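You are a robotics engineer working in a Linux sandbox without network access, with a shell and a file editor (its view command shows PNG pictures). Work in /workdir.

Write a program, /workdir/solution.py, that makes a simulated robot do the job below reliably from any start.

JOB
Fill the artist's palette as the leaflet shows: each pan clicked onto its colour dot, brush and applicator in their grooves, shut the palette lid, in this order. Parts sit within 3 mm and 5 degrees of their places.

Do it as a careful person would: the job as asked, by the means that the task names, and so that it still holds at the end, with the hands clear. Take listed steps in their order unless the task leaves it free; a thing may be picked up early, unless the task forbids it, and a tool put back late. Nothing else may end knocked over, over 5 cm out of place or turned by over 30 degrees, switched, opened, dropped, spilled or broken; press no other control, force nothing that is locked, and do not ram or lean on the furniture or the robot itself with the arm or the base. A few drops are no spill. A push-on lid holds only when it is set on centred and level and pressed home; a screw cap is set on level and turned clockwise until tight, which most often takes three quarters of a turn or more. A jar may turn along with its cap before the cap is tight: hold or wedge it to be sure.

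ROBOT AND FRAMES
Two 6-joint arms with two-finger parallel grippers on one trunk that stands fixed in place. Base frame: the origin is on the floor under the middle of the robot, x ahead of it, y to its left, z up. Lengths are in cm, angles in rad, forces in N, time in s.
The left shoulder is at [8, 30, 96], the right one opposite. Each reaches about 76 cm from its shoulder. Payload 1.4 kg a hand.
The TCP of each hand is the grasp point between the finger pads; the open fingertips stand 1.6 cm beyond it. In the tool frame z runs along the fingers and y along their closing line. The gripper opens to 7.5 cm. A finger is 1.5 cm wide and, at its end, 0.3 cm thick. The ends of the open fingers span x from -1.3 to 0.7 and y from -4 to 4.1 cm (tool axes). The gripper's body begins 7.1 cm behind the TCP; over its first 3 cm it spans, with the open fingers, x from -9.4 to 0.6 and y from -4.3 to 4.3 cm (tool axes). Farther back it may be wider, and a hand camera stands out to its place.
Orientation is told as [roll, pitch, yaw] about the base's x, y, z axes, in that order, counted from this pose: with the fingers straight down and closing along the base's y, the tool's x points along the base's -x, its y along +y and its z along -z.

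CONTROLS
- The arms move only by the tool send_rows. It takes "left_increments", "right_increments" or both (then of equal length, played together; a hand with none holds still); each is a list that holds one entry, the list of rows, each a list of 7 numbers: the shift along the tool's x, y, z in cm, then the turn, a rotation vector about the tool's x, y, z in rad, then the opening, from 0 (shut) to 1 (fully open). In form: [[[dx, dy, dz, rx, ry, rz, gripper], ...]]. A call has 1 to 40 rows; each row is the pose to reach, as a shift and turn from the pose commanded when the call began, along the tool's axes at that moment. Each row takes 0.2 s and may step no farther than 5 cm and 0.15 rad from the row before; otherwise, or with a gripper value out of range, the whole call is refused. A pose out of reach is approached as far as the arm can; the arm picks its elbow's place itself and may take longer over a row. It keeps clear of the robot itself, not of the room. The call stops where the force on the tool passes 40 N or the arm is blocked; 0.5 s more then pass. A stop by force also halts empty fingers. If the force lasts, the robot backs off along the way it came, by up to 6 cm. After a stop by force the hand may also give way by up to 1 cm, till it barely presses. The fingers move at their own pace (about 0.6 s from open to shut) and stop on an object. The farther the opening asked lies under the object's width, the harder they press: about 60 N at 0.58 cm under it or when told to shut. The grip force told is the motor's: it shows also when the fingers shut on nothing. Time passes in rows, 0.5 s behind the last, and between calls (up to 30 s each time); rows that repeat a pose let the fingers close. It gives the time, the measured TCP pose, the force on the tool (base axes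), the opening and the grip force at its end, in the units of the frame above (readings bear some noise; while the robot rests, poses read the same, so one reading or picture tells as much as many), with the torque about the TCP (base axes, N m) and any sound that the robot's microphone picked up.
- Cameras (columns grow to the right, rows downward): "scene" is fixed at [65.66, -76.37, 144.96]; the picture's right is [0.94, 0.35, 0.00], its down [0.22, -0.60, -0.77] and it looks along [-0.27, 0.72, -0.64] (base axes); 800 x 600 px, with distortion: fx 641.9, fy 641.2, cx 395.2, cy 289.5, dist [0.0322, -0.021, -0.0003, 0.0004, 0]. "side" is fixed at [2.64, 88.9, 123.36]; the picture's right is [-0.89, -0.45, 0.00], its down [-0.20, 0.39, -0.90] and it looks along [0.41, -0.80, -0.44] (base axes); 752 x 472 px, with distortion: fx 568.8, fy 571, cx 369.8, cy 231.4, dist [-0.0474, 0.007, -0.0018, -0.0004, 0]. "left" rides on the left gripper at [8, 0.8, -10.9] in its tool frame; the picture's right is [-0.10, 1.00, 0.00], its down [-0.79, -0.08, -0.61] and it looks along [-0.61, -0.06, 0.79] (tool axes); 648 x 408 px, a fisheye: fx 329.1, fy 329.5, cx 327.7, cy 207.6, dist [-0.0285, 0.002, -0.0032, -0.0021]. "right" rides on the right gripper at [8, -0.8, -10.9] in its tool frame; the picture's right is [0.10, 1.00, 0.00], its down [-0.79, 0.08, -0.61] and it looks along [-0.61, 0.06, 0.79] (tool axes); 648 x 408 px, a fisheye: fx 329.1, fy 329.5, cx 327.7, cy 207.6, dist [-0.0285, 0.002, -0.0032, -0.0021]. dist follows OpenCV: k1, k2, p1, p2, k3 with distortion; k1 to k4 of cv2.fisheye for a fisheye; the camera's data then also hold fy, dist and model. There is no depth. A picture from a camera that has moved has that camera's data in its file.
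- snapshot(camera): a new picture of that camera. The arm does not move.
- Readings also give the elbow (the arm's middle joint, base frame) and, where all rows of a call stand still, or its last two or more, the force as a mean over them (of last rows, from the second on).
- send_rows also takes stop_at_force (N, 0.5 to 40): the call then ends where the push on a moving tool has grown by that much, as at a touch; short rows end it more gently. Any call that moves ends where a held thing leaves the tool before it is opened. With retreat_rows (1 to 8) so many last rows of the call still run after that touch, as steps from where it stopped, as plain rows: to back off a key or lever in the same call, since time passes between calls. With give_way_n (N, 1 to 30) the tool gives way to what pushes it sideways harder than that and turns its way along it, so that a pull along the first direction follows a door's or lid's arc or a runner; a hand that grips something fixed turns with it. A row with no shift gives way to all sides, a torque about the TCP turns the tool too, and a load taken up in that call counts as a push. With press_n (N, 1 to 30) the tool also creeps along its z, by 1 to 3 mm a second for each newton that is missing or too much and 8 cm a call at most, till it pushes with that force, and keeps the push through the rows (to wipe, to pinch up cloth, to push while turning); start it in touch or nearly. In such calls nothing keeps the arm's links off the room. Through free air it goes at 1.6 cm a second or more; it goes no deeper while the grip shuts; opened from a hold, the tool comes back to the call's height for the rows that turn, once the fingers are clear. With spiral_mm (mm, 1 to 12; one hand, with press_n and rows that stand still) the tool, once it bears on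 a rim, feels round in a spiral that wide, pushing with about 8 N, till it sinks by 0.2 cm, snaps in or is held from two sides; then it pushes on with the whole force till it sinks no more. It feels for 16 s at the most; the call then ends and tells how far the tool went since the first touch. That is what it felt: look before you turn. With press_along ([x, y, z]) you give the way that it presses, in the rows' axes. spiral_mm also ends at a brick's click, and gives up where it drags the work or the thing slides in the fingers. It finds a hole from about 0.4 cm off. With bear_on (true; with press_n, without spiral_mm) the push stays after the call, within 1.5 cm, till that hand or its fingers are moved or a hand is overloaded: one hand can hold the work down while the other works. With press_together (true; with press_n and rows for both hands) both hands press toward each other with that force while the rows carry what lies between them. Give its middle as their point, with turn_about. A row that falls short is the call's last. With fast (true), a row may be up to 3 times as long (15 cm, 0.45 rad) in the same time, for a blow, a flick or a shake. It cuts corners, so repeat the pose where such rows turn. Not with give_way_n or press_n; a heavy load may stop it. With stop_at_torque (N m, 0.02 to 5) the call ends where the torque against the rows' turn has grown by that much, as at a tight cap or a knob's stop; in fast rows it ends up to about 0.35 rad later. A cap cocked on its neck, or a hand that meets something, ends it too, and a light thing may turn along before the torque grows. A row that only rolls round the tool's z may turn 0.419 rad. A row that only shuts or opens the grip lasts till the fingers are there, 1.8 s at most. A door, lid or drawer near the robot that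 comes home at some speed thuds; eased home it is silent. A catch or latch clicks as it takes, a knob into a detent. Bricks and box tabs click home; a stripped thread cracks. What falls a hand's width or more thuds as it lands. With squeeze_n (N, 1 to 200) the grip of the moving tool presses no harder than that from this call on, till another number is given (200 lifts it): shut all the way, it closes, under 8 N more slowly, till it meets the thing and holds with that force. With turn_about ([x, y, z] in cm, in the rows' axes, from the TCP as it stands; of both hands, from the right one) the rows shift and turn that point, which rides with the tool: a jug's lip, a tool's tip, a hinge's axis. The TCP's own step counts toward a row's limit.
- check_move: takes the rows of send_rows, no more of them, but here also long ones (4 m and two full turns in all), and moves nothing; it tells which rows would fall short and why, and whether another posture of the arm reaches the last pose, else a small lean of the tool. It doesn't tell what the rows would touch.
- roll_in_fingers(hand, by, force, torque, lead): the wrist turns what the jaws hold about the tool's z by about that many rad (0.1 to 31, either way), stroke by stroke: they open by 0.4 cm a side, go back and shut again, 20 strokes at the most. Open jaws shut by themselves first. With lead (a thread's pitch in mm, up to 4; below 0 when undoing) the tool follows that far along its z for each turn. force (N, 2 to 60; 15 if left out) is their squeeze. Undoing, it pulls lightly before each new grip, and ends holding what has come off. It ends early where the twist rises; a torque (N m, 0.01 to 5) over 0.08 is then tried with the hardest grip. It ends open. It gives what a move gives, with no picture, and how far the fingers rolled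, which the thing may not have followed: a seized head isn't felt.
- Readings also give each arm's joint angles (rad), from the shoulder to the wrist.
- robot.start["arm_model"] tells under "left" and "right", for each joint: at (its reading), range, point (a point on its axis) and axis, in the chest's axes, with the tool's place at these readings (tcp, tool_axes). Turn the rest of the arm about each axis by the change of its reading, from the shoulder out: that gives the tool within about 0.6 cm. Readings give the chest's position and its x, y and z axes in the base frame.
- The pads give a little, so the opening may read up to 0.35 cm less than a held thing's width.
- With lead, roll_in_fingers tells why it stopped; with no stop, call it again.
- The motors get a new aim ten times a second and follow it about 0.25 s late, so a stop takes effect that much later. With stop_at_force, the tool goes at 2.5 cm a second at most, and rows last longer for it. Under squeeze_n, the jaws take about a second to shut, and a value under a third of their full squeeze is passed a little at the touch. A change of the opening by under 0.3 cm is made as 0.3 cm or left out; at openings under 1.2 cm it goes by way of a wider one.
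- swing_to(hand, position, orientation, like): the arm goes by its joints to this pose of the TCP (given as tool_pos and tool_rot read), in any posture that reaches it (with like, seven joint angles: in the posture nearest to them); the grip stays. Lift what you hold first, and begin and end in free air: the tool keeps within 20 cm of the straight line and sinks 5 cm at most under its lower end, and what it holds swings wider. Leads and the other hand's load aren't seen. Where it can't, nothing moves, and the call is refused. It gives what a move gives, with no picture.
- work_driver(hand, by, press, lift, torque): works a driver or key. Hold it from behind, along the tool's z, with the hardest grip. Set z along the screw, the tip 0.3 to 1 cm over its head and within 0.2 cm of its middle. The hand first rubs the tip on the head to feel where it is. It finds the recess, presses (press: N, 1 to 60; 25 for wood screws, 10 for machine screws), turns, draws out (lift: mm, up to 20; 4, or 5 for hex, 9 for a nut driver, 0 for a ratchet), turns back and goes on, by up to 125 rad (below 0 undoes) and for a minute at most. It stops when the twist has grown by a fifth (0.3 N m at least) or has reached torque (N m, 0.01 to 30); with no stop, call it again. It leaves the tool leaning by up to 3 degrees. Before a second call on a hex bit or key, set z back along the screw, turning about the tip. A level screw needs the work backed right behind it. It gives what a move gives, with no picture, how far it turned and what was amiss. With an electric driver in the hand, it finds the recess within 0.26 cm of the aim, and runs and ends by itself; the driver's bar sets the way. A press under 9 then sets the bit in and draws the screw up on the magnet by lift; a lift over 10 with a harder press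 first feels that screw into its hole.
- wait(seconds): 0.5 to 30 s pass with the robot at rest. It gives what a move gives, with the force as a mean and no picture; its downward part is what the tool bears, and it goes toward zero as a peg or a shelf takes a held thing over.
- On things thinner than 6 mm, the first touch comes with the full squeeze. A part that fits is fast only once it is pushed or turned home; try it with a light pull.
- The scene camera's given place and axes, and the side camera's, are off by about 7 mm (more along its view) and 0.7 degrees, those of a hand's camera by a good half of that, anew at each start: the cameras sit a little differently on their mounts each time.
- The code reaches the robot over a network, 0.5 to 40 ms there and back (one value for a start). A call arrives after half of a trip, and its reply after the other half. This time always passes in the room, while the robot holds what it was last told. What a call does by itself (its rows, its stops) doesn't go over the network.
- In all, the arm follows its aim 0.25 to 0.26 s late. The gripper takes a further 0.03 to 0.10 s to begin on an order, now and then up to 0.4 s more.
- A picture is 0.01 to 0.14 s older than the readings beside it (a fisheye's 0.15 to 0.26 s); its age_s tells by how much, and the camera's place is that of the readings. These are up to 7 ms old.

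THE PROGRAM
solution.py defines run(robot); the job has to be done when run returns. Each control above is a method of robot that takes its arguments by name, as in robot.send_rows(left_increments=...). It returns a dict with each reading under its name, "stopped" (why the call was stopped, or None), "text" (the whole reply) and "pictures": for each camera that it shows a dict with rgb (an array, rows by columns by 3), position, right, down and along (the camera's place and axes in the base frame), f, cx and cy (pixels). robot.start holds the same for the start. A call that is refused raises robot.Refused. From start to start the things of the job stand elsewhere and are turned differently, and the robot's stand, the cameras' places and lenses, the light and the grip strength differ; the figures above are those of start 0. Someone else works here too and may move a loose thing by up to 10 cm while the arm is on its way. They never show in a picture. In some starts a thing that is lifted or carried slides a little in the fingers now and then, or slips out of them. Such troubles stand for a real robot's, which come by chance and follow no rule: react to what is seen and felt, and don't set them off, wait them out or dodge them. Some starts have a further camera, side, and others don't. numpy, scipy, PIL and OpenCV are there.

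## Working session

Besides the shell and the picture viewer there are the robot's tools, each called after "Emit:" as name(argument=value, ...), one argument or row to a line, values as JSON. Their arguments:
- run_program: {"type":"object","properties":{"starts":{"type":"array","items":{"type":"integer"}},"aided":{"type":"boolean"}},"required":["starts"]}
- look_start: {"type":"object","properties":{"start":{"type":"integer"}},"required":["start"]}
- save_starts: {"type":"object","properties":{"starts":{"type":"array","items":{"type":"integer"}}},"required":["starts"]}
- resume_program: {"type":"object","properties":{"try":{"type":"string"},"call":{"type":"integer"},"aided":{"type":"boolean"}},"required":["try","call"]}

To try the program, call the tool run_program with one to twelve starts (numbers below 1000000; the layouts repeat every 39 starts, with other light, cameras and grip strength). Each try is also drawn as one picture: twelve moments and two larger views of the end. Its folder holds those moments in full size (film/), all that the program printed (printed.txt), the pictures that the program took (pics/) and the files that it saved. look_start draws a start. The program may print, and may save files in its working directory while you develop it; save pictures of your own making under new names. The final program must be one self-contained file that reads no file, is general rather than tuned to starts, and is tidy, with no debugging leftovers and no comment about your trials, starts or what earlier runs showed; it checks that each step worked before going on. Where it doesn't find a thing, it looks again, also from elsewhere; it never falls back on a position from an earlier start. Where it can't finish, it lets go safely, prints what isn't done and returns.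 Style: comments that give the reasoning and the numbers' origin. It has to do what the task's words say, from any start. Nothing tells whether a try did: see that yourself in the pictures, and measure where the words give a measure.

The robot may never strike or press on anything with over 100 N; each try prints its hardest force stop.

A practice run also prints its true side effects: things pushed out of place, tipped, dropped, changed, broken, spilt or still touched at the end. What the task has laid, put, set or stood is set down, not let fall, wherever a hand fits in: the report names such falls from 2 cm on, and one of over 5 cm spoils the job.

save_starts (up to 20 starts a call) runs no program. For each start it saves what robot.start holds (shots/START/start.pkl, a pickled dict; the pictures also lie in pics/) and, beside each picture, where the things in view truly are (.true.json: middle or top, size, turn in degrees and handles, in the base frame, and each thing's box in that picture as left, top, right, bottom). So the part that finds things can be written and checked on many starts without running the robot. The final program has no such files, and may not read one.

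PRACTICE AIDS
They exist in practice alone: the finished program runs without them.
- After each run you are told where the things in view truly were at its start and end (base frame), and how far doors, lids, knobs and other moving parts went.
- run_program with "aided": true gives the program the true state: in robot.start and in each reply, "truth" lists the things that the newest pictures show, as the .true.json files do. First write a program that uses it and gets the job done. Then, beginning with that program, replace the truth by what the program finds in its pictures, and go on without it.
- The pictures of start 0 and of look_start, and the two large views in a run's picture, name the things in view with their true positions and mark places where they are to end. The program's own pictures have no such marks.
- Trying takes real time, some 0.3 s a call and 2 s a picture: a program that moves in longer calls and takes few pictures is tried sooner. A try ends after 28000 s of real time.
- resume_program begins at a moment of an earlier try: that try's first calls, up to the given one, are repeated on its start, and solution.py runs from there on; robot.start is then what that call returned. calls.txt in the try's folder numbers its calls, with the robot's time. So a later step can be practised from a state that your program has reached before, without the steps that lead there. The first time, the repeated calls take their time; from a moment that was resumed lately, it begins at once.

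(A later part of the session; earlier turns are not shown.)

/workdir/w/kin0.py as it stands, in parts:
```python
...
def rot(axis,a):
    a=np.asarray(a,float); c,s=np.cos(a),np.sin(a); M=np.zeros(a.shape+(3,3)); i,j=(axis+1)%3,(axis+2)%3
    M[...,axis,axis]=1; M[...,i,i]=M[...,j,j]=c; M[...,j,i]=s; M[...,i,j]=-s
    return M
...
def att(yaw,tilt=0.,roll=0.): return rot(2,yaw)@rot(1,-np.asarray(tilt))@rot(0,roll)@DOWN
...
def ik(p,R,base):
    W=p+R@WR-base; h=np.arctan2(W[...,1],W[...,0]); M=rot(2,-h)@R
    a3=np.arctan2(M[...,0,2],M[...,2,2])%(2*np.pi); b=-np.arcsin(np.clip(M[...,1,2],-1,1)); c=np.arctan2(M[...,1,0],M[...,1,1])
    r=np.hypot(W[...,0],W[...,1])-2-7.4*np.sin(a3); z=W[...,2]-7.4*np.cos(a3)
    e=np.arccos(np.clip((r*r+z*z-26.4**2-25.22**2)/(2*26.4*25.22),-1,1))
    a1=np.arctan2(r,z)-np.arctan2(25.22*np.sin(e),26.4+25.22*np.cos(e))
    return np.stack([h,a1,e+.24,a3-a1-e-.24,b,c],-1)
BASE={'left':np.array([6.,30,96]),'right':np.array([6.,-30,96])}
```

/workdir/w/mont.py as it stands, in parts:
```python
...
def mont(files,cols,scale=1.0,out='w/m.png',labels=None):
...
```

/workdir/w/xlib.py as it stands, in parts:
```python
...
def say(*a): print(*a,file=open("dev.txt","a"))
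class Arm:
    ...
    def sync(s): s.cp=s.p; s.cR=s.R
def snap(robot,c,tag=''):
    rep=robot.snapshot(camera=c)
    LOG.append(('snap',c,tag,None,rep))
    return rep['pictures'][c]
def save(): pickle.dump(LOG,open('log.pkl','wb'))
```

Emit:
run_program(
  starts=[9],
)

```text
start 9: the program ran to its end; ended at 38 s after 44 calls; force stops 0; side effects: none; picture: runs/006_start9/film.png
truly, at the start (base frame, cm): palette brush middle [44.2, 41.5, 74.6], turned -87.0 degrees; shadow applicator middle [43.8, 29.0, 74.5], turned 8.0 degrees; cream eye shadow pan middle [26.3, 24.7, 74.5], turned -86.0 degrees; beige eye shadow pan middle [47.5, -16.6, 74.5], turned -114.0 degrees; orange eye shadow pan middle [20.3, 17.2, 74.5], turned -58.0 degrees; brown eye shadow pan middle [47.7, -25.8, 74.5], turned 41.0 degrees; pink eye shadow pan middle [35.4, -15.0, 74.5], turned 91.0 degrees; red eye shadow pan middle [34.4, 24.0, 74.5], turned 73.0 degrees; purple eye shadow pan middle [54.3, -17.0, 74.5], turned -99.0 degrees; black eye shadow pan middle [37.7, 34.7, 74.5], turned 146.0 degrees; yellow eye shadow pan middle [52.7, -31.9, 74.5], turned -19.0 degrees; green eye shadow pan middle [29.5, 29.8, 74.5], turned 16.0 degrees; teal eye shadow pan middle [46.5, -34.7, 74.5], turned -127.0 degrees; blue eye shadow pan middle [21.6, 41.1, 74.5], turned -132.0 degrees; pink blusher pan middle [24.9, -23.6, 74.5], turned 34.0 degrees; orange blusher pan middle [28.9, -30.6, 74.5], turned 114.0 degrees
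truly, at the end (base frame, cm): palette brush middle [44.2, 41.5, 74.6], turned -87.0 degrees; shadow applicator middle [43.8, 29.0, 74.5], turned 8.0 degrees; cream eye shadow pan middle [26.3, 24.7, 74.5], turned -86.0 degrees; beige eye shadow pan middle [47.5, -16.6, 74.5], turned -114.0 degrees; orange eye shadow pan middle [20.3, 17.2, 74.5], turned -58.0 degrees; brown eye shadow pan middle [47.7, -25.8, 74.5], turned 41.0 degrees; pink eye shadow pan middle [35.4, -15.0, 74.5], turned 91.0 degrees; red eye shadow pan middle [34.4, 24.0, 74.5], turned 73.0 degrees; purple eye shadow pan middle [54.3, -17.0, 74.5], turned -99.0 degrees; black eye shadow pan middle [37.7, 34.7, 74.5], turned 146.0 degrees; yellow eye shadow pan middle [52.7, -31.9, 74.5], turned -19.0 degrees; green eye shadow pan middle [29.5, 29.8, 74.5], turned 16.0 degrees; teal eye shadow pan middle [46.5, -34.7, 74.5], turned -127.0 degrees; blue eye shadow pan middle [21.6, 41.1, 74.5], turned -132.0 degrees; pink blusher pan middle [24.9, -23.6, 74.5], turned 34.0 degrees; orange blusher pan middle [28.9, -30.6, 74.5], turned 114.0 degrees
```

```bash
cd /workdir; ls runs/006_start9 runs/006_start9/pics; cat runs/006_start9/dev.txt; cat w/x4.py
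```

```text
runs/006_start9:
calls.txt
dev.txt
film
film.png
log.pkl
pics
printed.txt
solution.py

runs/006_start9/pics:
000_left.json
000_left.png
000_right.json
000_right.png
000_scene.json
000_scene.png
000_side.json
000_side.png
006_side.json
006_side.png
014_side.json
014_side.png
017_side.json
017_side.png
025_side.json
025_side.png
029_side.json
029_side.png
030_scene.json
030_scene.png
038_side.json
038_side.png
041_side.json
041_side.png
042_scene.json
042_scene.png
043_left.json
043_left.png
048_side.json
048_side.png
049_left.json
049_left.png
go         t=2.2 cmd=[ 28. -40. 100.] err=[-0.09  0.1   0.02] rerr=[-0.1  0.3 -0.1] F=[-1.9, 0.8, -0.9] o=7.5 ff=0.1 stop=None pics=[]
go         t=3.7 cmd=[43.14 11.05 97.99] err=[-0.41  0.07 -0.06] rerr=[-0.3  0.2  0.3] F=[-5.3, 2.5, -2.3] o=0.0 ff=41.7 stop=None pics=[]
go         t=5.0 cmd=[53.12 13.24 91.11] err=[ 0.66 -0.21  0.3 ] rerr=[-0.6 -1.9  0.4] F=[-5.3, 1.3, -2.1] o=0.0 ff=41.8 stop=None pics=[]
go         t=6.0 cmd=[54.46 12.8  87.21] err=[ 0.25 -0.24  0.1 ] rerr=[-0.3 -0.8  0.2] F=[-4.9, 0.9, 0.7] o=0.0 ff=41.5 stop=None pics=[]
a130       t=6.8 cmd=[54.21 12.43 87.56] err=[ 0.58 -0.15  0.14] rerr=[-0.5 -1.4  0.2] F=[3.7, -0.5, -1.5] o=0.0 ff=41.8 stop=None pics=[]
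a124       t=7.7 cmd=[53.63 12.17 88.92] err=[ 0.96 -0.27 -0.27] rerr=[-0.7 -1.9  0.1] F=[0.2, -0.2, -0.7] o=0.0 ff=41.2 stop=None pics=[]
a118       t=8.6 cmd=[53.01 11.88 90.21] err=[ 1.45 -0.52  0.35] rerr=[-1.4 -3.5  0.2] F=[1.0, 0.1, -0.8] o=0.0 ff=42.0 stop=None pics=[]
a112       t=9.5 cmd=[52.36 11.54 91.43] err=[ 1.45 -0.58 -0.57] rerr=[-1.3 -2.8  0.1] F=[0.0, 0.0, -2.0] o=0.0 ff=41.6 stop=None pics=[]
a106       t=10.4 cmd=[51.68 11.16 92.56] err=[ 2.4  -0.93 -0.47] rerr=[-2.1 -5.   0.2] F=[0.4, 0.9, -2.7] o=0.0 ff=41.8 stop=None pics=[]
a100       t=11.3 cmd=[50.48 10.93 93.34] err=[-0.1   0.03 -0.34] rerr=[0.1 0.8 0.1] F=[8.5, -2.9, 2.1] o=0.0 ff=41.7 stop=None pics=[]
go         t=12.1 cmd=[51.82 11.55 92.6 ] err=[ 2.33 -1.07  0.44] rerr=[-2.4 -6.   0.1] F=[-4.2, 0.8, -1.7] o=0.0 ff=41.3 stop=None pics=[]
a100       t=15.5 cmd=[50.48 10.93 93.34] err=[ 0.02  0.17 -0.32] rerr=[0.1 0.7 0.1] F=[7.1, -2.8, 1.8] o=0.0 ff=41.6 stop=None pics=[]
a94        t=16.5 cmd=[48.54 10.97 93.59] err=[ 0.09 -0.05  0.22] rerr=[-0.3 -0.   0. ] F=[7.8, -2.7, 1.7] o=0.0 ff=41.5 stop=None pics=[]
a88        t=17.4 cmd=[46.61 11.   93.66] err=[ 0.05  0.06 -0.12] rerr=[-0.1  0.5  0.1] F=[5.5, -2.2, 0.7] o=0.0 ff=41.4 stop=None pics=[]
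a82        t=18.3 cmd=[44.69 11.03 93.54] err=[-0.06  0.11 -0.13] rerr=[-0.   0.5  0.1] F=[4.1, -0.9, 1.7] o=0.0 ff=42.0 stop=None pics=[]
a76        t=19.2 cmd=[42.79 11.05 93.23] err=[ 0.03  0.15 -0.11] rerr=[0.  0.6 0.1] F=[3.8, -1.6, 1.2] o=0.0 ff=41.4 stop=None pics=[]
a70        t=20.1 cmd=[40.94 11.07 92.73] err=[ 0.01  0.1  -0.12] rerr=[0.  0.4 0.1] F=[3.4, -0.8, 0.9] o=0.0 ff=41.6 stop=None pics=[]
go         t=20.9 cmd=[44.   11.04 94.82] err=[-0.27 -0.02  0.18] rerr=[-0.2 -0.4  0.2] F=[-5.1, 1.9, -1.5] o=0.0 ff=41.7 stop=None pics=[]
a70        t=24.8 cmd=[41.46 11.07 92.52] err=[-0.13  0.09 -0.11] rerr=[0.  0.4 0.1] F=[2.3, -0.8, -0.2] o=0.0 ff=41.1 stop=None pics=[]
a62        t=25.9 cmd=[39.39 11.09 91.71] err=[-0.02  0.09 -0.1 ] rerr=[0.1 0.4 0.1] F=[3.4, -1.7, 0.9] o=0.0 ff=41.2 stop=None pics=[]
a54        t=27.0 cmd=[37.46 11.11 90.64] err=[-0.03  0.   -0.08] rerr=[0.1 0.3 0.1] F=[3.0, -1.6, 0.9] o=0.0 ff=41.7 stop=None pics=[]
a46        t=28.1 cmd=[35.7  11.12 89.32] err=[-0.02  0.15 -0.02] rerr=[ 0.2  0.6 -0. ] F=[2.8, -1.8, 0.6] o=0.0 ff=42.0 stop=None pics=[]
a38        t=29.2 cmd=[34.14 11.13 87.78] err=[ 0.02  0.07 -0.11] rerr=[ 0.1  0.5 -0. ] F=[3.1, -0.4, 1.6] o=0.0 ff=42.1 stop=None pics=[]
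a30        t=30.4 cmd=[32.8  11.14 86.05] err=[-0.08  0.1  -0.05] rerr=[ 0.   0.4 -0.1] F=[1.8, -0.7, 1.2] o=0.0 ff=41.4 stop=None pics=[]
go         t=31.1 cmd=[32.38 11.15 89.32] err=[-0.17  0.02 -0.24] rerr=[ 0.1  0.4 -0.1] F=[-0.1, 0.6, -1.6] o=0.0 ff=41.7 stop=None pics=[]
a22        t=35.4 cmd=[31.73 11.14 84.17] err=[-0.02 -0.07  0.24] rerr=[-0.2 -0.1  0. ] F=[0.1, 0.4, 1.0] o=0.0 ff=41.5 stop=None pics=[]
a14        t=36.5 cmd=[30.93 11.14 82.17] err=[ 0.03 -0.12  0.29] rerr=[-0.2 -0.1  0. ] F=[0.8, 0.0, 0.4] o=0.0 ff=41.5 stop=None pics=[]
a8         t=37.4 cmd=[30.53 11.14 80.62] err=[ 0.05 -0.05  0.26] rerr=[-0.2 -0.   0. ] F=[0.6, 0.9, 0.8] o=0.0 ff=41.9 stop=None pics=[]
go         t=38.4 cmd=[30.09 11.17 85.84] err=[-0.26  0.11 -0.21] rerr=[ 0.1  0.4 -0. ] F=[-0.4, 1.0, -1.8] o=0.0 ff=40.9 stop=None pics=[]
def run(robot):
    o=np.array([38.25,14.75,75.4]); off=np.radians([0.22,1.96,-1.82,1.96,-1.31,1.98]); B=BASE['left']
    L=Arm(robot,'left'); Rr=Arm(robot,'right')
    Rr.go([28,-40,100],att(0.))
    def go(p,R,**k):
        p2,R2=fk(ik(o+p,R,B)-off,B); rep=L.go(p2,R2,**k)
        extra={a:b for a,b in rep.items() if 'sound' in a or 'hear' in a}
        if extra: say(extra)
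    def corner(a,r=17.85):
        a=np.radians(a); return np.array([7.3-r*np.cos(a)+np.sin(a),-3,r*np.sin(a)+np.cos(a)])
    R=att(0.,.15)
    def hook(a,gap=0): return corner(a)+[gap,0,0]-R@[.65,0,-.4]
    go(np.array([5,-3,22.]),R,g=0)
    go(hook(130,1.5)+[0,0,5],R); go(hook(130,1.5),R); snap(robot,'side')
    for a in (130,124,118,112,106,100): go(hook(a),R,step=1,tag=f'a{a}')
    snap(robot,'side'); go(hook(100,3),R); robot.wait(seconds=2); snap(robot,'side')
    for a in (100,94,88,82,76,70): go(hook(a),R,step=1,tag=f'a{a}')
    snap(robot,'side'); go(hook(70,3)+[0,0,2],R); robot.wait(seconds=2); snap(robot,'side');snap(robot,'scene')
    for a in (70,62,54,46,38,30): go(corner(a,15.5)-R@[.65,0,1.6],R,step=1,tag=f'a{a}')
    snap(robot,'side'); go(corner(30,15.5)+[0,0,5],R); robot.wait(seconds=2); snap(robot,'side');snap(robot,'scene'); snap(robot,'left')
    for a in (22,14,8): go(corner(a,15.5)-R@[.65,0,1.6],R,step=1,tag=f'a{a}')
    go(corner(8,15.5)+[0,0,7],R); snap(robot,'side'); snap(robot,'left')
    save()
```

```bash
cd /workdir; cat w/xlib.py w/kin0.py w/geo.py w/pal.py w/mont.py
```

```text
import numpy as np, cv2, pickle, time
from scipy.spatial.transform import Rotation as Rot
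R0=np.diag([-1.,1.,-1.])
def rpy2R(r): return Rot.from_euler('xyz',r).as_matrix()@R0
def R2rpy(R): return Rot.from_matrix(R@R0).as_euler('xyz')
LOG=[]
def say(*a): print(*a,file=open("dev.txt","a"))
class Arm:
    def __init__(s,robot,name):
        s.r=robot; s.n=name; s.rep=robot.start
        s.cp=np.array(s.rep[name+'_tool_pos']); s.cR=rpy2R(s.rep[name+'_tool_rot']); s.g=s.rep[name+'_opening']/7.5
        s.g=min(1,s.g)
    @property
    def p(s): return np.array(s.rep[s.n+'_tool_pos'])
    @property
    def R(s): return rpy2R(s.rep[s.n+'_tool_rot'])
    def log(s,tag,rep):
        s.rep=rep
        LOG.append((tag,s.n,s.cp.copy(),s.cR.copy(),{k:v for k,v in rep.items() if k!='pictures'}))
        say(f"{tag:10s} t={rep['clock']:.1f} cmd={s.cp.round(2)} err={(s.p-s.cp).round(2)} rerr={np.degrees(Rot.from_matrix(s.R@s.cR.T).as_rotvec()).round(1)} F={rep[s.n+'_contact_force']} o={rep[s.n+'_opening']} ff={rep[s.n+'_finger_force']} stop={rep['stopped']} pics={list(rep.get('pictures',{}))}")
    def go(s,p=None,R=None,g=None,step=4.,rstep=0.14,hold=0,tag='go',n=None,**kw):
        p=s.cp if p is None else np.array(p,float); R=s.cR if R is None else R
        if g is not None: s.g=g
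        d=s.cR.T@(p-s.cp); rv=Rot.from_matrix(s.cR.T@R).as_rotvec()
        if n is None: n=max(1,int(np.ceil(np.linalg.norm(d)/step)),int(np.ceil(np.linalg.norm(rv)/rstep)))
        rows=[[*map(float,d*k/n),*map(float,rv*k/n),float(s.g)] for k in range(1,n+1)]
        rows+=[rows[-1]]*hold
        rep=s.r.send_rows(**{s.n+'_increments':[rows]},**kw)
        s.cp=p.copy(); s.cR=R.copy()
        s.log(tag,rep)
        return rep
    def sync(s): s.cp=s.p; s.cR=s.R
def snap(robot,c,tag=''):
    rep=robot.snapshot(camera=c)
    LOG.append(('snap',c,tag,None,rep))
    return rep['pictures'][c]
def save(): pickle.dump(LOG,open('log.pkl','wb'))
import numpy as np
def rot(axis,a):
    a=np.asarray(a,float); c,s=np.cos(a),np.sin(a); M=np.zeros(a.shape+(3,3)); i,j=(axis+1)%3,(axis+2)%3
    M[...,axis,axis]=1; M[...,i,i]=M[...,j,j]=c; M[...,j,i]=s; M[...,i,j]=-s
    return M
DOWN=np.diag([-1.,1,-1])
def att(yaw,tilt=0.,roll=0.): return rot(2,yaw)@rot(1,-np.asarray(tilt))@rot(0,roll)@DOWN
WR=np.array([-4.4,0,-16.63])
LO=np.array([-2.5,-1.5,0.5,-1.536,-1.536,-2.059]); HI=np.array([2.5,2.05,3.05,1.536,1.536,2.059])
def fk(q,base):
    q=np.asarray(q); h=q[...,0]; a1=q[...,1]; a2=a1+q[...,2]-.24; a3=a1+q[...,2]+q[...,3]
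    r=2+26.4*np.sin(a1)+25.22*np.sin(a2)+7.4*np.sin(a3); z=26.4*np.cos(a1)+25.22*np.cos(a2)+7.4*np.cos(a3)
    R=rot(2,h)@rot(1,a3)@rot(0,q[...,4])@rot(2,q[...,5])
    return base+np.stack([r*np.cos(h),r*np.sin(h),z],-1)-R@WR,R
def ik(p,R,base):
    W=p+R@WR-base; h=np.arctan2(W[...,1],W[...,0]); M=rot(2,-h)@R
    a3=np.arctan2(M[...,0,2],M[...,2,2])%(2*np.pi); b=-np.arcsin(np.clip(M[...,1,2],-1,1)); c=np.arctan2(M[...,1,0],M[...,1,1])
    r=np.hypot(W[...,0],W[...,1])-2-7.4*np.sin(a3); z=W[...,2]-7.4*np.cos(a3)
    e=np.arccos(np.clip((r*r+z*z-26.4**2-25.22**2)/(2*26.4*25.22),-1,1))
    a1=np.arctan2(r,z)-np.arctan2(25.22*np.sin(e),26.4+25.22*np.cos(e))
    return np.stack([h,a1,e+.24,a3-a1-e-.24,b,c],-1)
BASE={'left':np.array([6.,30,96]),'right':np.array([6.,-30,96])}
import numpy as np, cv2, pickle
def proj(cam,P):
    P=np.asarray(P,float); d=P-cam['position']
    x=d@cam['right']; y=d@cam['down']; z=d@cam['along']
    k=cam['dist']
    if cam['model']=='fisheye':
        r=np.hypot(x,y)+1e-12; th=np.arctan2(r,z); t2=th*th
        s=th*(1+t2*(k[0]+t2*(k[1]+t2*(k[2]+t2*k[3]))))/r
        a,b=x*s,y*s
    else:
        a,b=x/z,y/z; r2=a*a+b*b; q=1+r2*(k[0]+r2*(k[1]+r2*k[4]))
        a,b=a*q+2*k[2]*a*b+k[3]*(r2+2*a*a), b*q+k[2]*(r2+2*b*b)+2*k[3]*a*b
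    return np.stack([cam['f']*a+cam['cx'],cam['fy']*b+cam['cy']],-1)
def top(cam,z=75.1,x0=10,x1=90,y0=-65,y1=75,s=5):
    # robot at the bottom, +y to the left
    xs=x1-np.arange(int((x1-x0)*s))/s; ys=y1-np.arange(int((y1-y0)*s))/s
    X,Y=np.meshgrid(xs,ys,indexing='ij')
    uv=proj(cam,np.stack([X,Y,np.full_like(X,z)],-1)).astype(np.float32)
    return cv2.remap(cam['rgb'][...,::-1].copy(),uv[...,0],uv[...,1],cv2.INTER_CUBIC)
def load(i): return pickle.load(open(f'/workdir/shots/{i}/start.pkl','rb'))
import json
def loadpic(path):
    j=json.load(open(path.replace('.png','.json')))
    c={k:(np.array(v) if isinstance(v,list) else v) for k,v in j.items()}
    c['rgb']=cv2.imread(path)[...,::-1].copy()
    return c
def ray(cam,uv):
    uv=np.asarray(uv,float); a=(uv[...,0]-cam['cx'])/cam['f']; b=(uv[...,1]-cam['cy'])/cam['fy']; k=cam['dist']
    if cam['model']=='fisheye':
        r=np.hypot(a,b)+1e-12; th=r.copy()
        for _ in range(12):
            t2=th*th; th=r/(1+t2*(k[0]+t2*(k[1]+t2*(k[2]+t2*k[3]))))
        x,y,z=a/r*np.sin(th),b/r*np.sin(th),np.cos(th)
    else:
        x,y=a.copy(),b.copy()
        for _ in range(10):
            r2=x*x+y*y; q=1+r2*(k[0]+r2*(k[1]+r2*k[4]))
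            x,y=(a-2*k[2]*x*y-k[3]*(r2+2*x*x))/q,(b-k[2]*(r2+2*y*y)-2*k[3]*x*y)/q
        z=np.ones_like(x)
    d=x[...,None]*cam['right']+y[...,None]*cam['down']+z[...,None]*cam['along']
    return d/np.linalg.norm(d,axis=-1,keepdims=True)
def hit(cam,uv,z):
    d=ray(cam,uv); return cam['position']+d*((z-cam['position'][2])/d[...,2])[...,None]
from scipy.spatial.transform import Rotation as Rot
from scipy.optimize import least_squares
def moved(cam,x):
    c=dict(cam); R=Rot.from_rotvec(x[3:6]).as_matrix()
    c['position']=cam['position']+x[:3]
    for k in('right','down','along'): c[k]=R@cam[k]
    return c
def ortho(cam):
    M=np.stack([cam['right'],cam['down'],cam['along']],1); U,_,V=np.linalg.svd(M); M=U@V
    c=dict(cam); c['right'],c['down'],c['along']=M.T; return c
def sample(img,uv):
    sh=uv.shape[:-1]; u=uv.reshape(-1,sh[-1],2).astype(np.float32)
    return cv2.remap(img,u[...,0],u[...,1],cv2.INTER_LINEAR,borderMode=cv2.BORDER_REPLICATE).reshape(*sh,-1)
def blob(cam,P,r,search=1.0):
    """centre of a uniformly coloured disc of radius r near P (on the plane z=P[2])"""
    img=cam['rgb'].astype(np.float32); P=np.array(P,float)
    for it in range(4):
        a=np.linspace(0,2*np.pi,36,endpoint=False); rr=np.linspace(0,r*1.7,35)
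        Q=P+np.stack([np.cos(a)[:,None]*rr,np.sin(a)[:,None]*rr,np.zeros((36,35))],-1)
        S=sample(img,proj(cam,Q)); c=np.median(S[:,:8].reshape(-1,3),0)
        d=np.linalg.norm(S-c,axis=-1); out=np.median(d[:,-8:],axis=1)
        pts=[]
        for i in range(36):
            k=np.argmax(d[i]>out[i]/2)
            if k>0:
                t=(out[i]/2-d[i,k-1])/(d[i,k]-d[i,k-1]); pts.append(Q[i,k-1]+t*(Q[i,k]-Q[i,k-1]))
        if len(pts)<20: return None
        pts=np.array(pts)[:,:2]
        f=least_squares(lambda x:np.linalg.norm(pts-x[:2],axis=1)-x[2],[P[0],P[1],r],loss='soft_l1',f_scale=0.02)
        P[:2]=f.x[:2]
    return P,f.x[2],np.sqrt(np.mean(f.fun**2)),c
import sys; sys.path.insert(0,'/workdir/w')
from geo import *
COL=np.array([[225,208,165],[200,155,105],[215,110,50],[90,55,45],[220,130,150],[170,35,45],[105,60,125],[35,35,35],[210,175,45],[70,120,45],[25,130,115],[45,70,150],[225,130,145],[220,115,60],[135,78,50]],float)
DOT=np.array([[(1-r)*4.2,-c*4.2] for r in range(3) for c in range(4)]+[[(1-r)*4.2,-18.5] for r in range(3)])
def template(s):
    x1,x0,y1,y0=7.0,-11.8,4.2,-23.8
    k=6; xs=x1-(np.arange(int((x1-x0)*s)*k)-(k-1)/2)/s/k; ys=y1-(np.arange(int((y1-y0)*s)*k)-(k-1)/2)/s/k
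    X,Y=np.meshgrid(xs,ys,indexing='ij'); im=np.full(X.shape+(3,),70.,np.float32)
    im[(X>-10.55)&(Y<2.7)&(Y>-22.3)]=(220,215,200)
    im[(abs(X+8.17)<.66)&(((Y<1.35)&(Y>-11.95))|((Y<-13.9)&(Y>-21.2)))]=(160,155,140)
    for i,(d,c) in enumerate(zip(DOT,COL)):
        r=np.hypot(X-d[0],Y-d[1])
        im[r<1.36 if i<12 else (abs(X-d[0])<1.41)&(abs(Y-d[1])<2.46)]=(165,160,145); im[r<.65]=c
    return cv2.resize(im,None,fx=1/k,fy=1/k,interpolation=cv2.INTER_AREA),x1,y1
def findpal(cam):
    s=4; T,x1,y1=template(s); im=top(cam,75.3,15,80,-30,50,s)[...,::-1].astype(np.float32)
    m=cv2.matchTemplate(im,T,cv2.TM_CCOEFF_NORMED); i,j=np.unravel_index(m.argmax(),m.shape)
    return np.array([80-i/s-x1,50-j/s-y1]),m.max()
if __name__=='__main__':
    T=pickle.load(open('w/T.pkl','rb')); out={}
    for i in range(40):
        s=load(i); cs={}; obs=[]; o=[]
        for n in('scene','side'):
            c=ortho(s['pictures'][n]); P=np.array([t['centre'][:2]+[75.1] for k,t in T[i].items() if 'eye' in k])
            tj=json.load(open(f'shots/{i}/pics/000_{n}.true.json'))['things']
            Pb=np.array([t['centre'] for t in tj if 'eye' in t['name'] and 'box' in t]); ub=np.array([[(t['box'][0]+t['box'][2])/2,(t['box'][1]+t['box'][3])/2] for t in tj if 'eye' in t['name'] and 'box' in t])
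            if len(Pb)<4: continue
            c=moved(c,least_squares(lambda x:np.r_[(proj(moved(c,x),Pb)-ub).ravel(),x[:3]*.5,x[3:]*30],np.zeros(6),loss='soft_l1').x)
            cs[n]=c; o.append((*findpal(c),n))
        o.sort(key=lambda a:-a[1]); out[i]=(o[0][0],cs)
        print(i,[(a[0].round(1).tolist(),round(float(a[1]),2),a[2]) for a in o])
    pickle.dump(out,open('w/palpos.pkl','wb'))
import cv2, numpy as np, sys
def mont(files,cols,scale=1.0,out='w/m.png',labels=None):
    ims=[]
    for i,f in enumerate(files):
        im=cv2.imread(f) if isinstance(f,str) else f
        if im is None: im=np.zeros((100,100,3),np.uint8)
        if scale!=1: im=cv2.resize(im,None,fx=scale,fy=scale,interpolation=cv2.INTER_AREA if scale<1 else cv2.INTER_CUBIC)
        im=im.copy()
        if labels: cv2.putText(im,str(labels[i]),(3,16),0,0.55,(0,255,255),1,cv2.LINE_AA)
        ims.append(im)
    h=max(i.shape[0] for i in ims); w=max(i.shape[1] for i in ims)
    rows=(len(ims)+cols-1)//cols
    M=np.zeros((rows*h,cols*w,3),np.uint8)
    for k,im in enumerate(ims):
        r,c=divmod(k,cols); M[r*h:r*h+im.shape[0],c*w:c*w+im.shape[1]]=im
    cv2.imwrite(out,M)
```

```bash
cd /workdir; python -c "
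import sys; sys.path.insert(0,'w')
from mont import *
import glob
f=sorted(glob.glob('runs/006_start9/pics/*_side.png'))
ims=[cv2.imread(x) for x in f]
mont(ims,3,0.7,labels=[x[-12:] for x in f])
"
```

```text
(no output)
```

View /workdir/w/m.png

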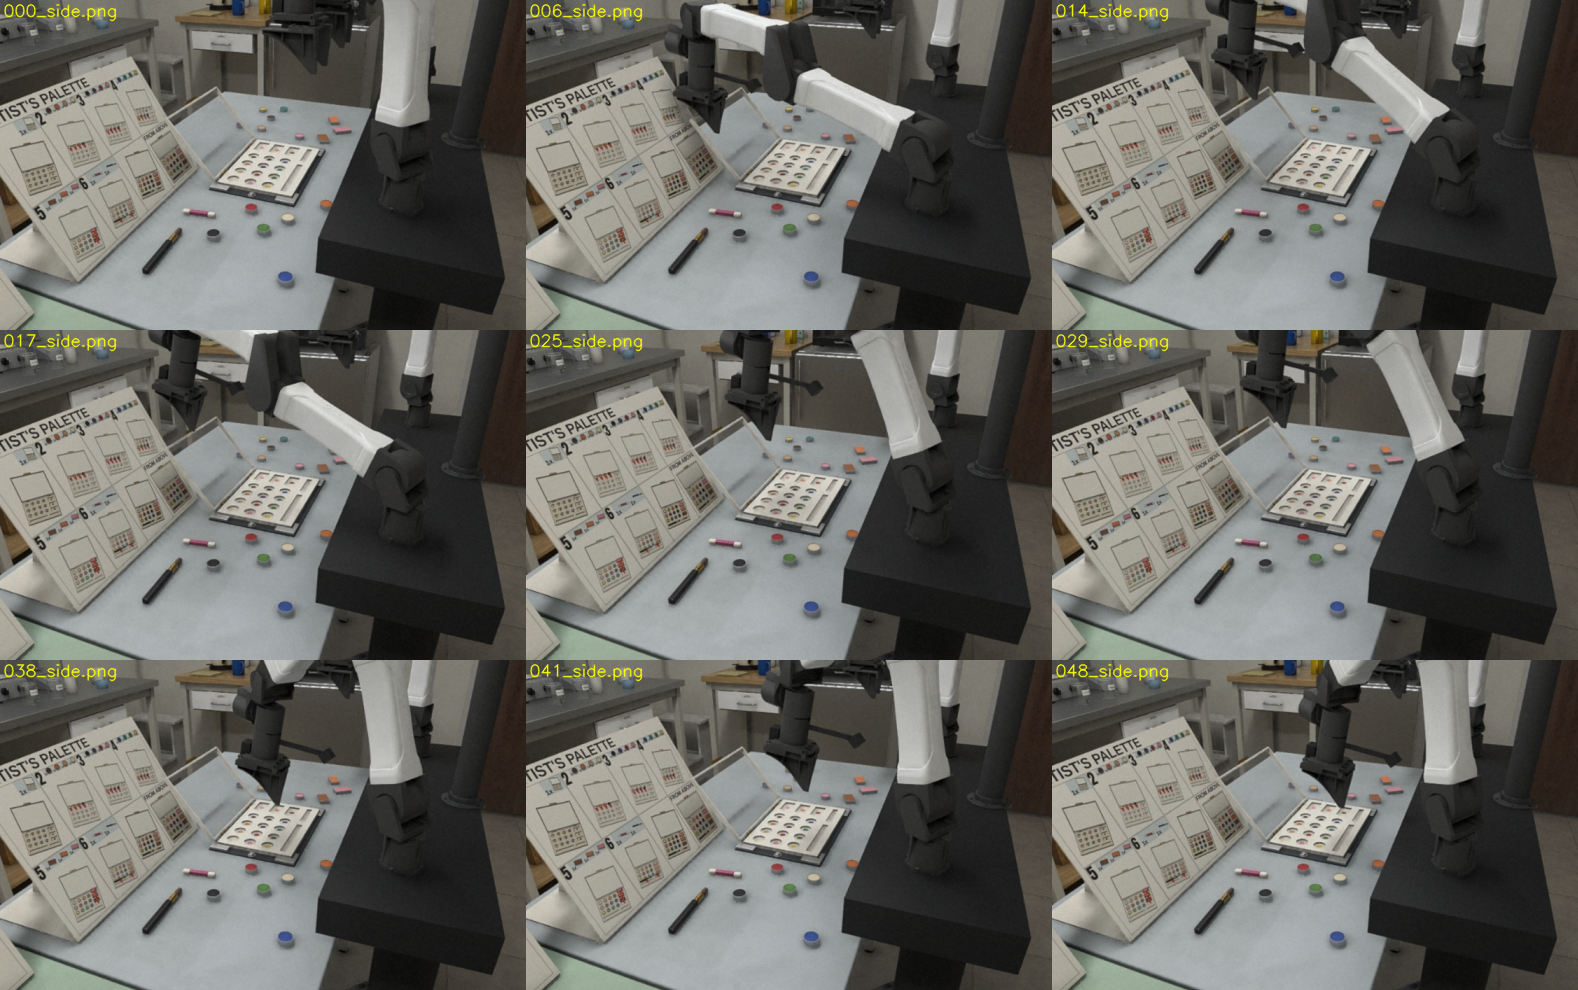

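```bash
cd /workdir; cat w/calB.py | head -70; cat > w/x5.py <<'E'
def run(robot):
    o=np.array([38.25,14.75,75.4]); B=BASE['right']
    L=Arm(robot,'left'); A=Arm(robot,'right')
    L.go([28,40,100],att(0.))
    def pose(p,a3,b,c=0.):
        h=0.
        for _ in range(8):
            R=rot(2,h)@rot(1,np.radians(a3))@rot(0,np.radians(b))@rot(2,c); h=ik(o+p,R,B)[0]
        q=ik(o+p,R,B); say('  q',np.degrees(q).round(0))
        return o+p,R
    def go(p,a3=135,b=-45,**k):
        rep=A.go(*pose(p,a3,b),**k)
        extra={a:b for a,b in rep.items() if 'sound' in a or 'hear' in a}
        if extra: say(extra)
        return rep
    def pt(a,r,n,y):
        a=np.radians(a); return np.array([7.3-r*np.cos(a)+n*np.sin(a),y,r*np.sin(a)+n*np.cos(a)])
    go(np.array([0,-32,18.]),160,-20,g=0)
    go(pt(130,13,3.5,-28)); go(pt(130,13,3.5,-20.5)); snap(robot,'scene')
    for a in (130,122,114,106,100): go(pt(a,13,2,-20.5),step=1,tag=f'a{a}')
    snap(robot,'scene'); go(pt(100,13,4,-20.5)); robot.wait(seconds=2); snap(robot,'scene');snap(robot,'side')
    for a in (100,90,80,70): go(pt(a,13,1.5,-20.5),step=1,tag=f'a{a}')
    snap(robot,'side'); go(pt(70,13,4,-20.5)); robot.wait(seconds=2); snap(robot,'side');snap(robot,'scene')
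    for a in (70,60,50,40,30): go(pt(a,13,2,-19),150,-30,step=1,tag=f'a{a}')
    snap(robot,'side'); go(pt(30,13,5,-19),160,-20); robot.wait(seconds=2); snap(robot,'side');snap(robot,'scene')
    for a in (22,14,8): go(pt(a,15,2.6,-15),175,0,step=1,tag=f'a{a}')
    go(pt(8,15,7,-15),175,0); snap(robot,'side'); snap(robot,'right')
    go(pt(0,16.5,5,-10),180,0)
    rep=A.go(press_n=15,n=10,tag='press'); say(rep['text'])
    A.sync(); go(pt(0,16.5,9,-10),180,0); snap(robot,'side'); snap(robot,'right')
    save()
E
cat w/xlib.py w/kin0.py w/x5.py > solution.py
```

```text
import sys; sys.path.insert(0,'w')
from calA import *
res=pickle.load(open('w/calA.pkl','rb'))
def grav(q):
    # rough gravity moments (N m) about the joints
    eps=1e-4
    def U(q):
        a1=q[...,1]; a2=a1+q[...,2]-.24; a3=a1+q[...,2]+q[...,3]; p,R=fk(q,np.zeros(3))
        ze=26.4*np.cos(a1); zw=ze+25.22*np.cos(a2)
        return .0981*(1.3*ze/2+.98*(ze+zw)/2+.47*zw+.4*(zw+7.4*np.cos(a3))+.75*(p+R@[-4,0,-11])[...,2])
    return -np.stack([(U(q+eps*e)-U(q-eps*e))/2/eps for e in np.eye(6)],-1)
np.set_printoptions(linewidth=200,suppress=True,precision=2)
for (st,n),Ds in res.items():
    mp,mR=mountof(n); base=BASE[n]
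    for d in Ds: d['q']=ik(d['p'],d['R'],base); d['qc']=ik(d['cp'],d['cR'],base)
    for a,b in zip(Ds[:-1],Ds[1:]): b['dq']=b['q']-a['q']
    Ds[0]['dq']=np.zeros(6)
    G=[d for d in Ds if sum(b[0]=='d' for b in d['obs'])>=6]
    q=np.array([d['q'] for d in G]); tau=grav(q); sg=np.sign([d['dq'] for d in G])
    Pm=np.array([d['c']['position']+d['x'][:3] for d in G]); Rm=np.array([Rot.from_rotvec(d['x'][3:]).as_matrix()@M(d['c']) for d in G])
    Wh=[np.linalg.inv(np.linalg.cholesky(d['cov']+np.diag([.03]*3+[.001]*3)**2)) for d in G]
    def err(x,mode):
        qq=q+x[:6]+(tau*x[6:12] if mode>0 else 0)+(sg*x[21:27] if mode>1 else 0); p,R=fk(qq,base+x[12:15]*0)
        pc=p+R@(mp+x[15:18]); Rc=R@Rot.from_rotvec(x[18:21]).as_matrix()@mR
        e=np.c_[Pm-pc,Rot.from_matrix(Rm@Rc.transpose(0,2,1)).as_rotvec()]
        return e,e[:,:3]+np.cross(e[:,3:],p-pc)
    pri=np.r_[[.05]*6,[.01]*6,[.1]*3,[.4]*3,[.007]*3,[.01]*6]
    for mode in(0,1,2):
        f=least_squares(lambda x:np.r_[np.concatenate([w@e for w,e in zip(Wh,err(x,mode)[0])]),x/pri],np.zeros(27),loss='soft_l1',f_scale=2)
        e,t=err(f.x,mode); x=f.x
        print(st,n,len(G),mode,'tip mm',10*np.median(np.abs(t),0)*1.48,'rot',np.degrees(np.median(np.abs(e[:,3:]),0)*1.48),'| off',np.degrees(x[:6]),'k',np.degrees(x[7:11]),'bl',np.degrees(x[21:27]),'m',x[15:18],np.degrees(x[18:21]))
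```

Emit:
run_program(
  starts=[9],
)

```text
start 9: the program ran to its end; ended at 41 s after 45 calls; force stops 0; side effects: none; picture: runs/007_start9/film.png
truly, at the start (base frame, cm): palette brush middle [44.2, 41.5, 74.6], turned -87.0 degrees; shadow applicator middle [43.8, 29.0, 74.5], turned 8.0 degrees; cream eye shadow pan middle [26.3, 24.7, 74.5], turned -86.0 degrees; beige eye shadow pan middle [47.5, -16.6, 74.5], turned -114.0 degrees; orange eye shadow pan middle [20.3, 17.2, 74.5], turned -58.0 degrees; brown eye shadow pan middle [47.7, -25.8, 74.5], turned 41.0 degrees; pink eye shadow pan middle [35.4, -15.0, 74.5], turned 91.0 degrees; red eye shadow pan middle [34.4, 24.0, 74.5], turned 73.0 degrees; purple eye shadow pan middle [54.3, -17.0, 74.5], turned -99.0 degrees; black eye shadow pan middle [37.7, 34.7, 74.5], turned 146.0 degrees; yellow eye shadow pan middle [52.7, -31.9, 74.5], turned -19.0 degrees; green eye shadow pan middle [29.5, 29.8, 74.5], turned 16.0 degrees; teal eye shadow pan middle [46.5, -34.7, 74.5], turned -127.0 degrees; blue eye shadow pan middle [21.6, 41.1, 74.5], turned -132.0 degrees; pink blusher pan middle [24.9, -23.6, 74.5], turned 34.0 degrees; orange blusher pan middle [28.9, -30.6, 74.5], turned 114.0 degrees
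truly, at the end (base frame, cm): palette brush middle [44.2, 41.5, 74.6], turned -87.0 degrees; shadow applicator middle [43.8, 29.0, 74.5], turned 8.0 degrees; cream eye shadow pan middle [26.3, 24.7, 74.5], turned -86.0 degrees; beige eye shadow pan middle [47.5, -16.6, 74.5], turned -114.0 degrees; orange eye shadow pan middle [20.3, 17.2, 74.5], turned -58.0 degrees; brown eye shadow pan middle [47.7, -25.8, 74.5], turned 41.0 degrees; pink eye shadow pan middle [35.4, -15.0, 74.5], turned 91.0 degrees; red eye shadow pan middle [34.4, 24.0, 74.5], turned 73.0 degrees; purple eye shadow pan middle [54.3, -17.0, 74.5], turned -99.0 degrees; black eye shadow pan middle [37.7, 34.7, 74.5], turned 146.0 degrees; yellow eye shadow pan middle [52.7, -31.9, 74.5], turned -19.0 degrees; green eye shadow pan middle [29.5, 29.8, 74.5], turned 16.0 degrees; teal eye shadow pan middle [46.5, -34.7, 74.5], turned -127.0 degrees; blue eye shadow pan middle [21.6, 41.1, 74.5], turned -132.0 degrees; pink blusher pan middle [24.9, -23.6, 74.5], turned 34.0 degrees; orange blusher pan middle [28.9, -30.6, 74.5], turned 114.0 degrees
```

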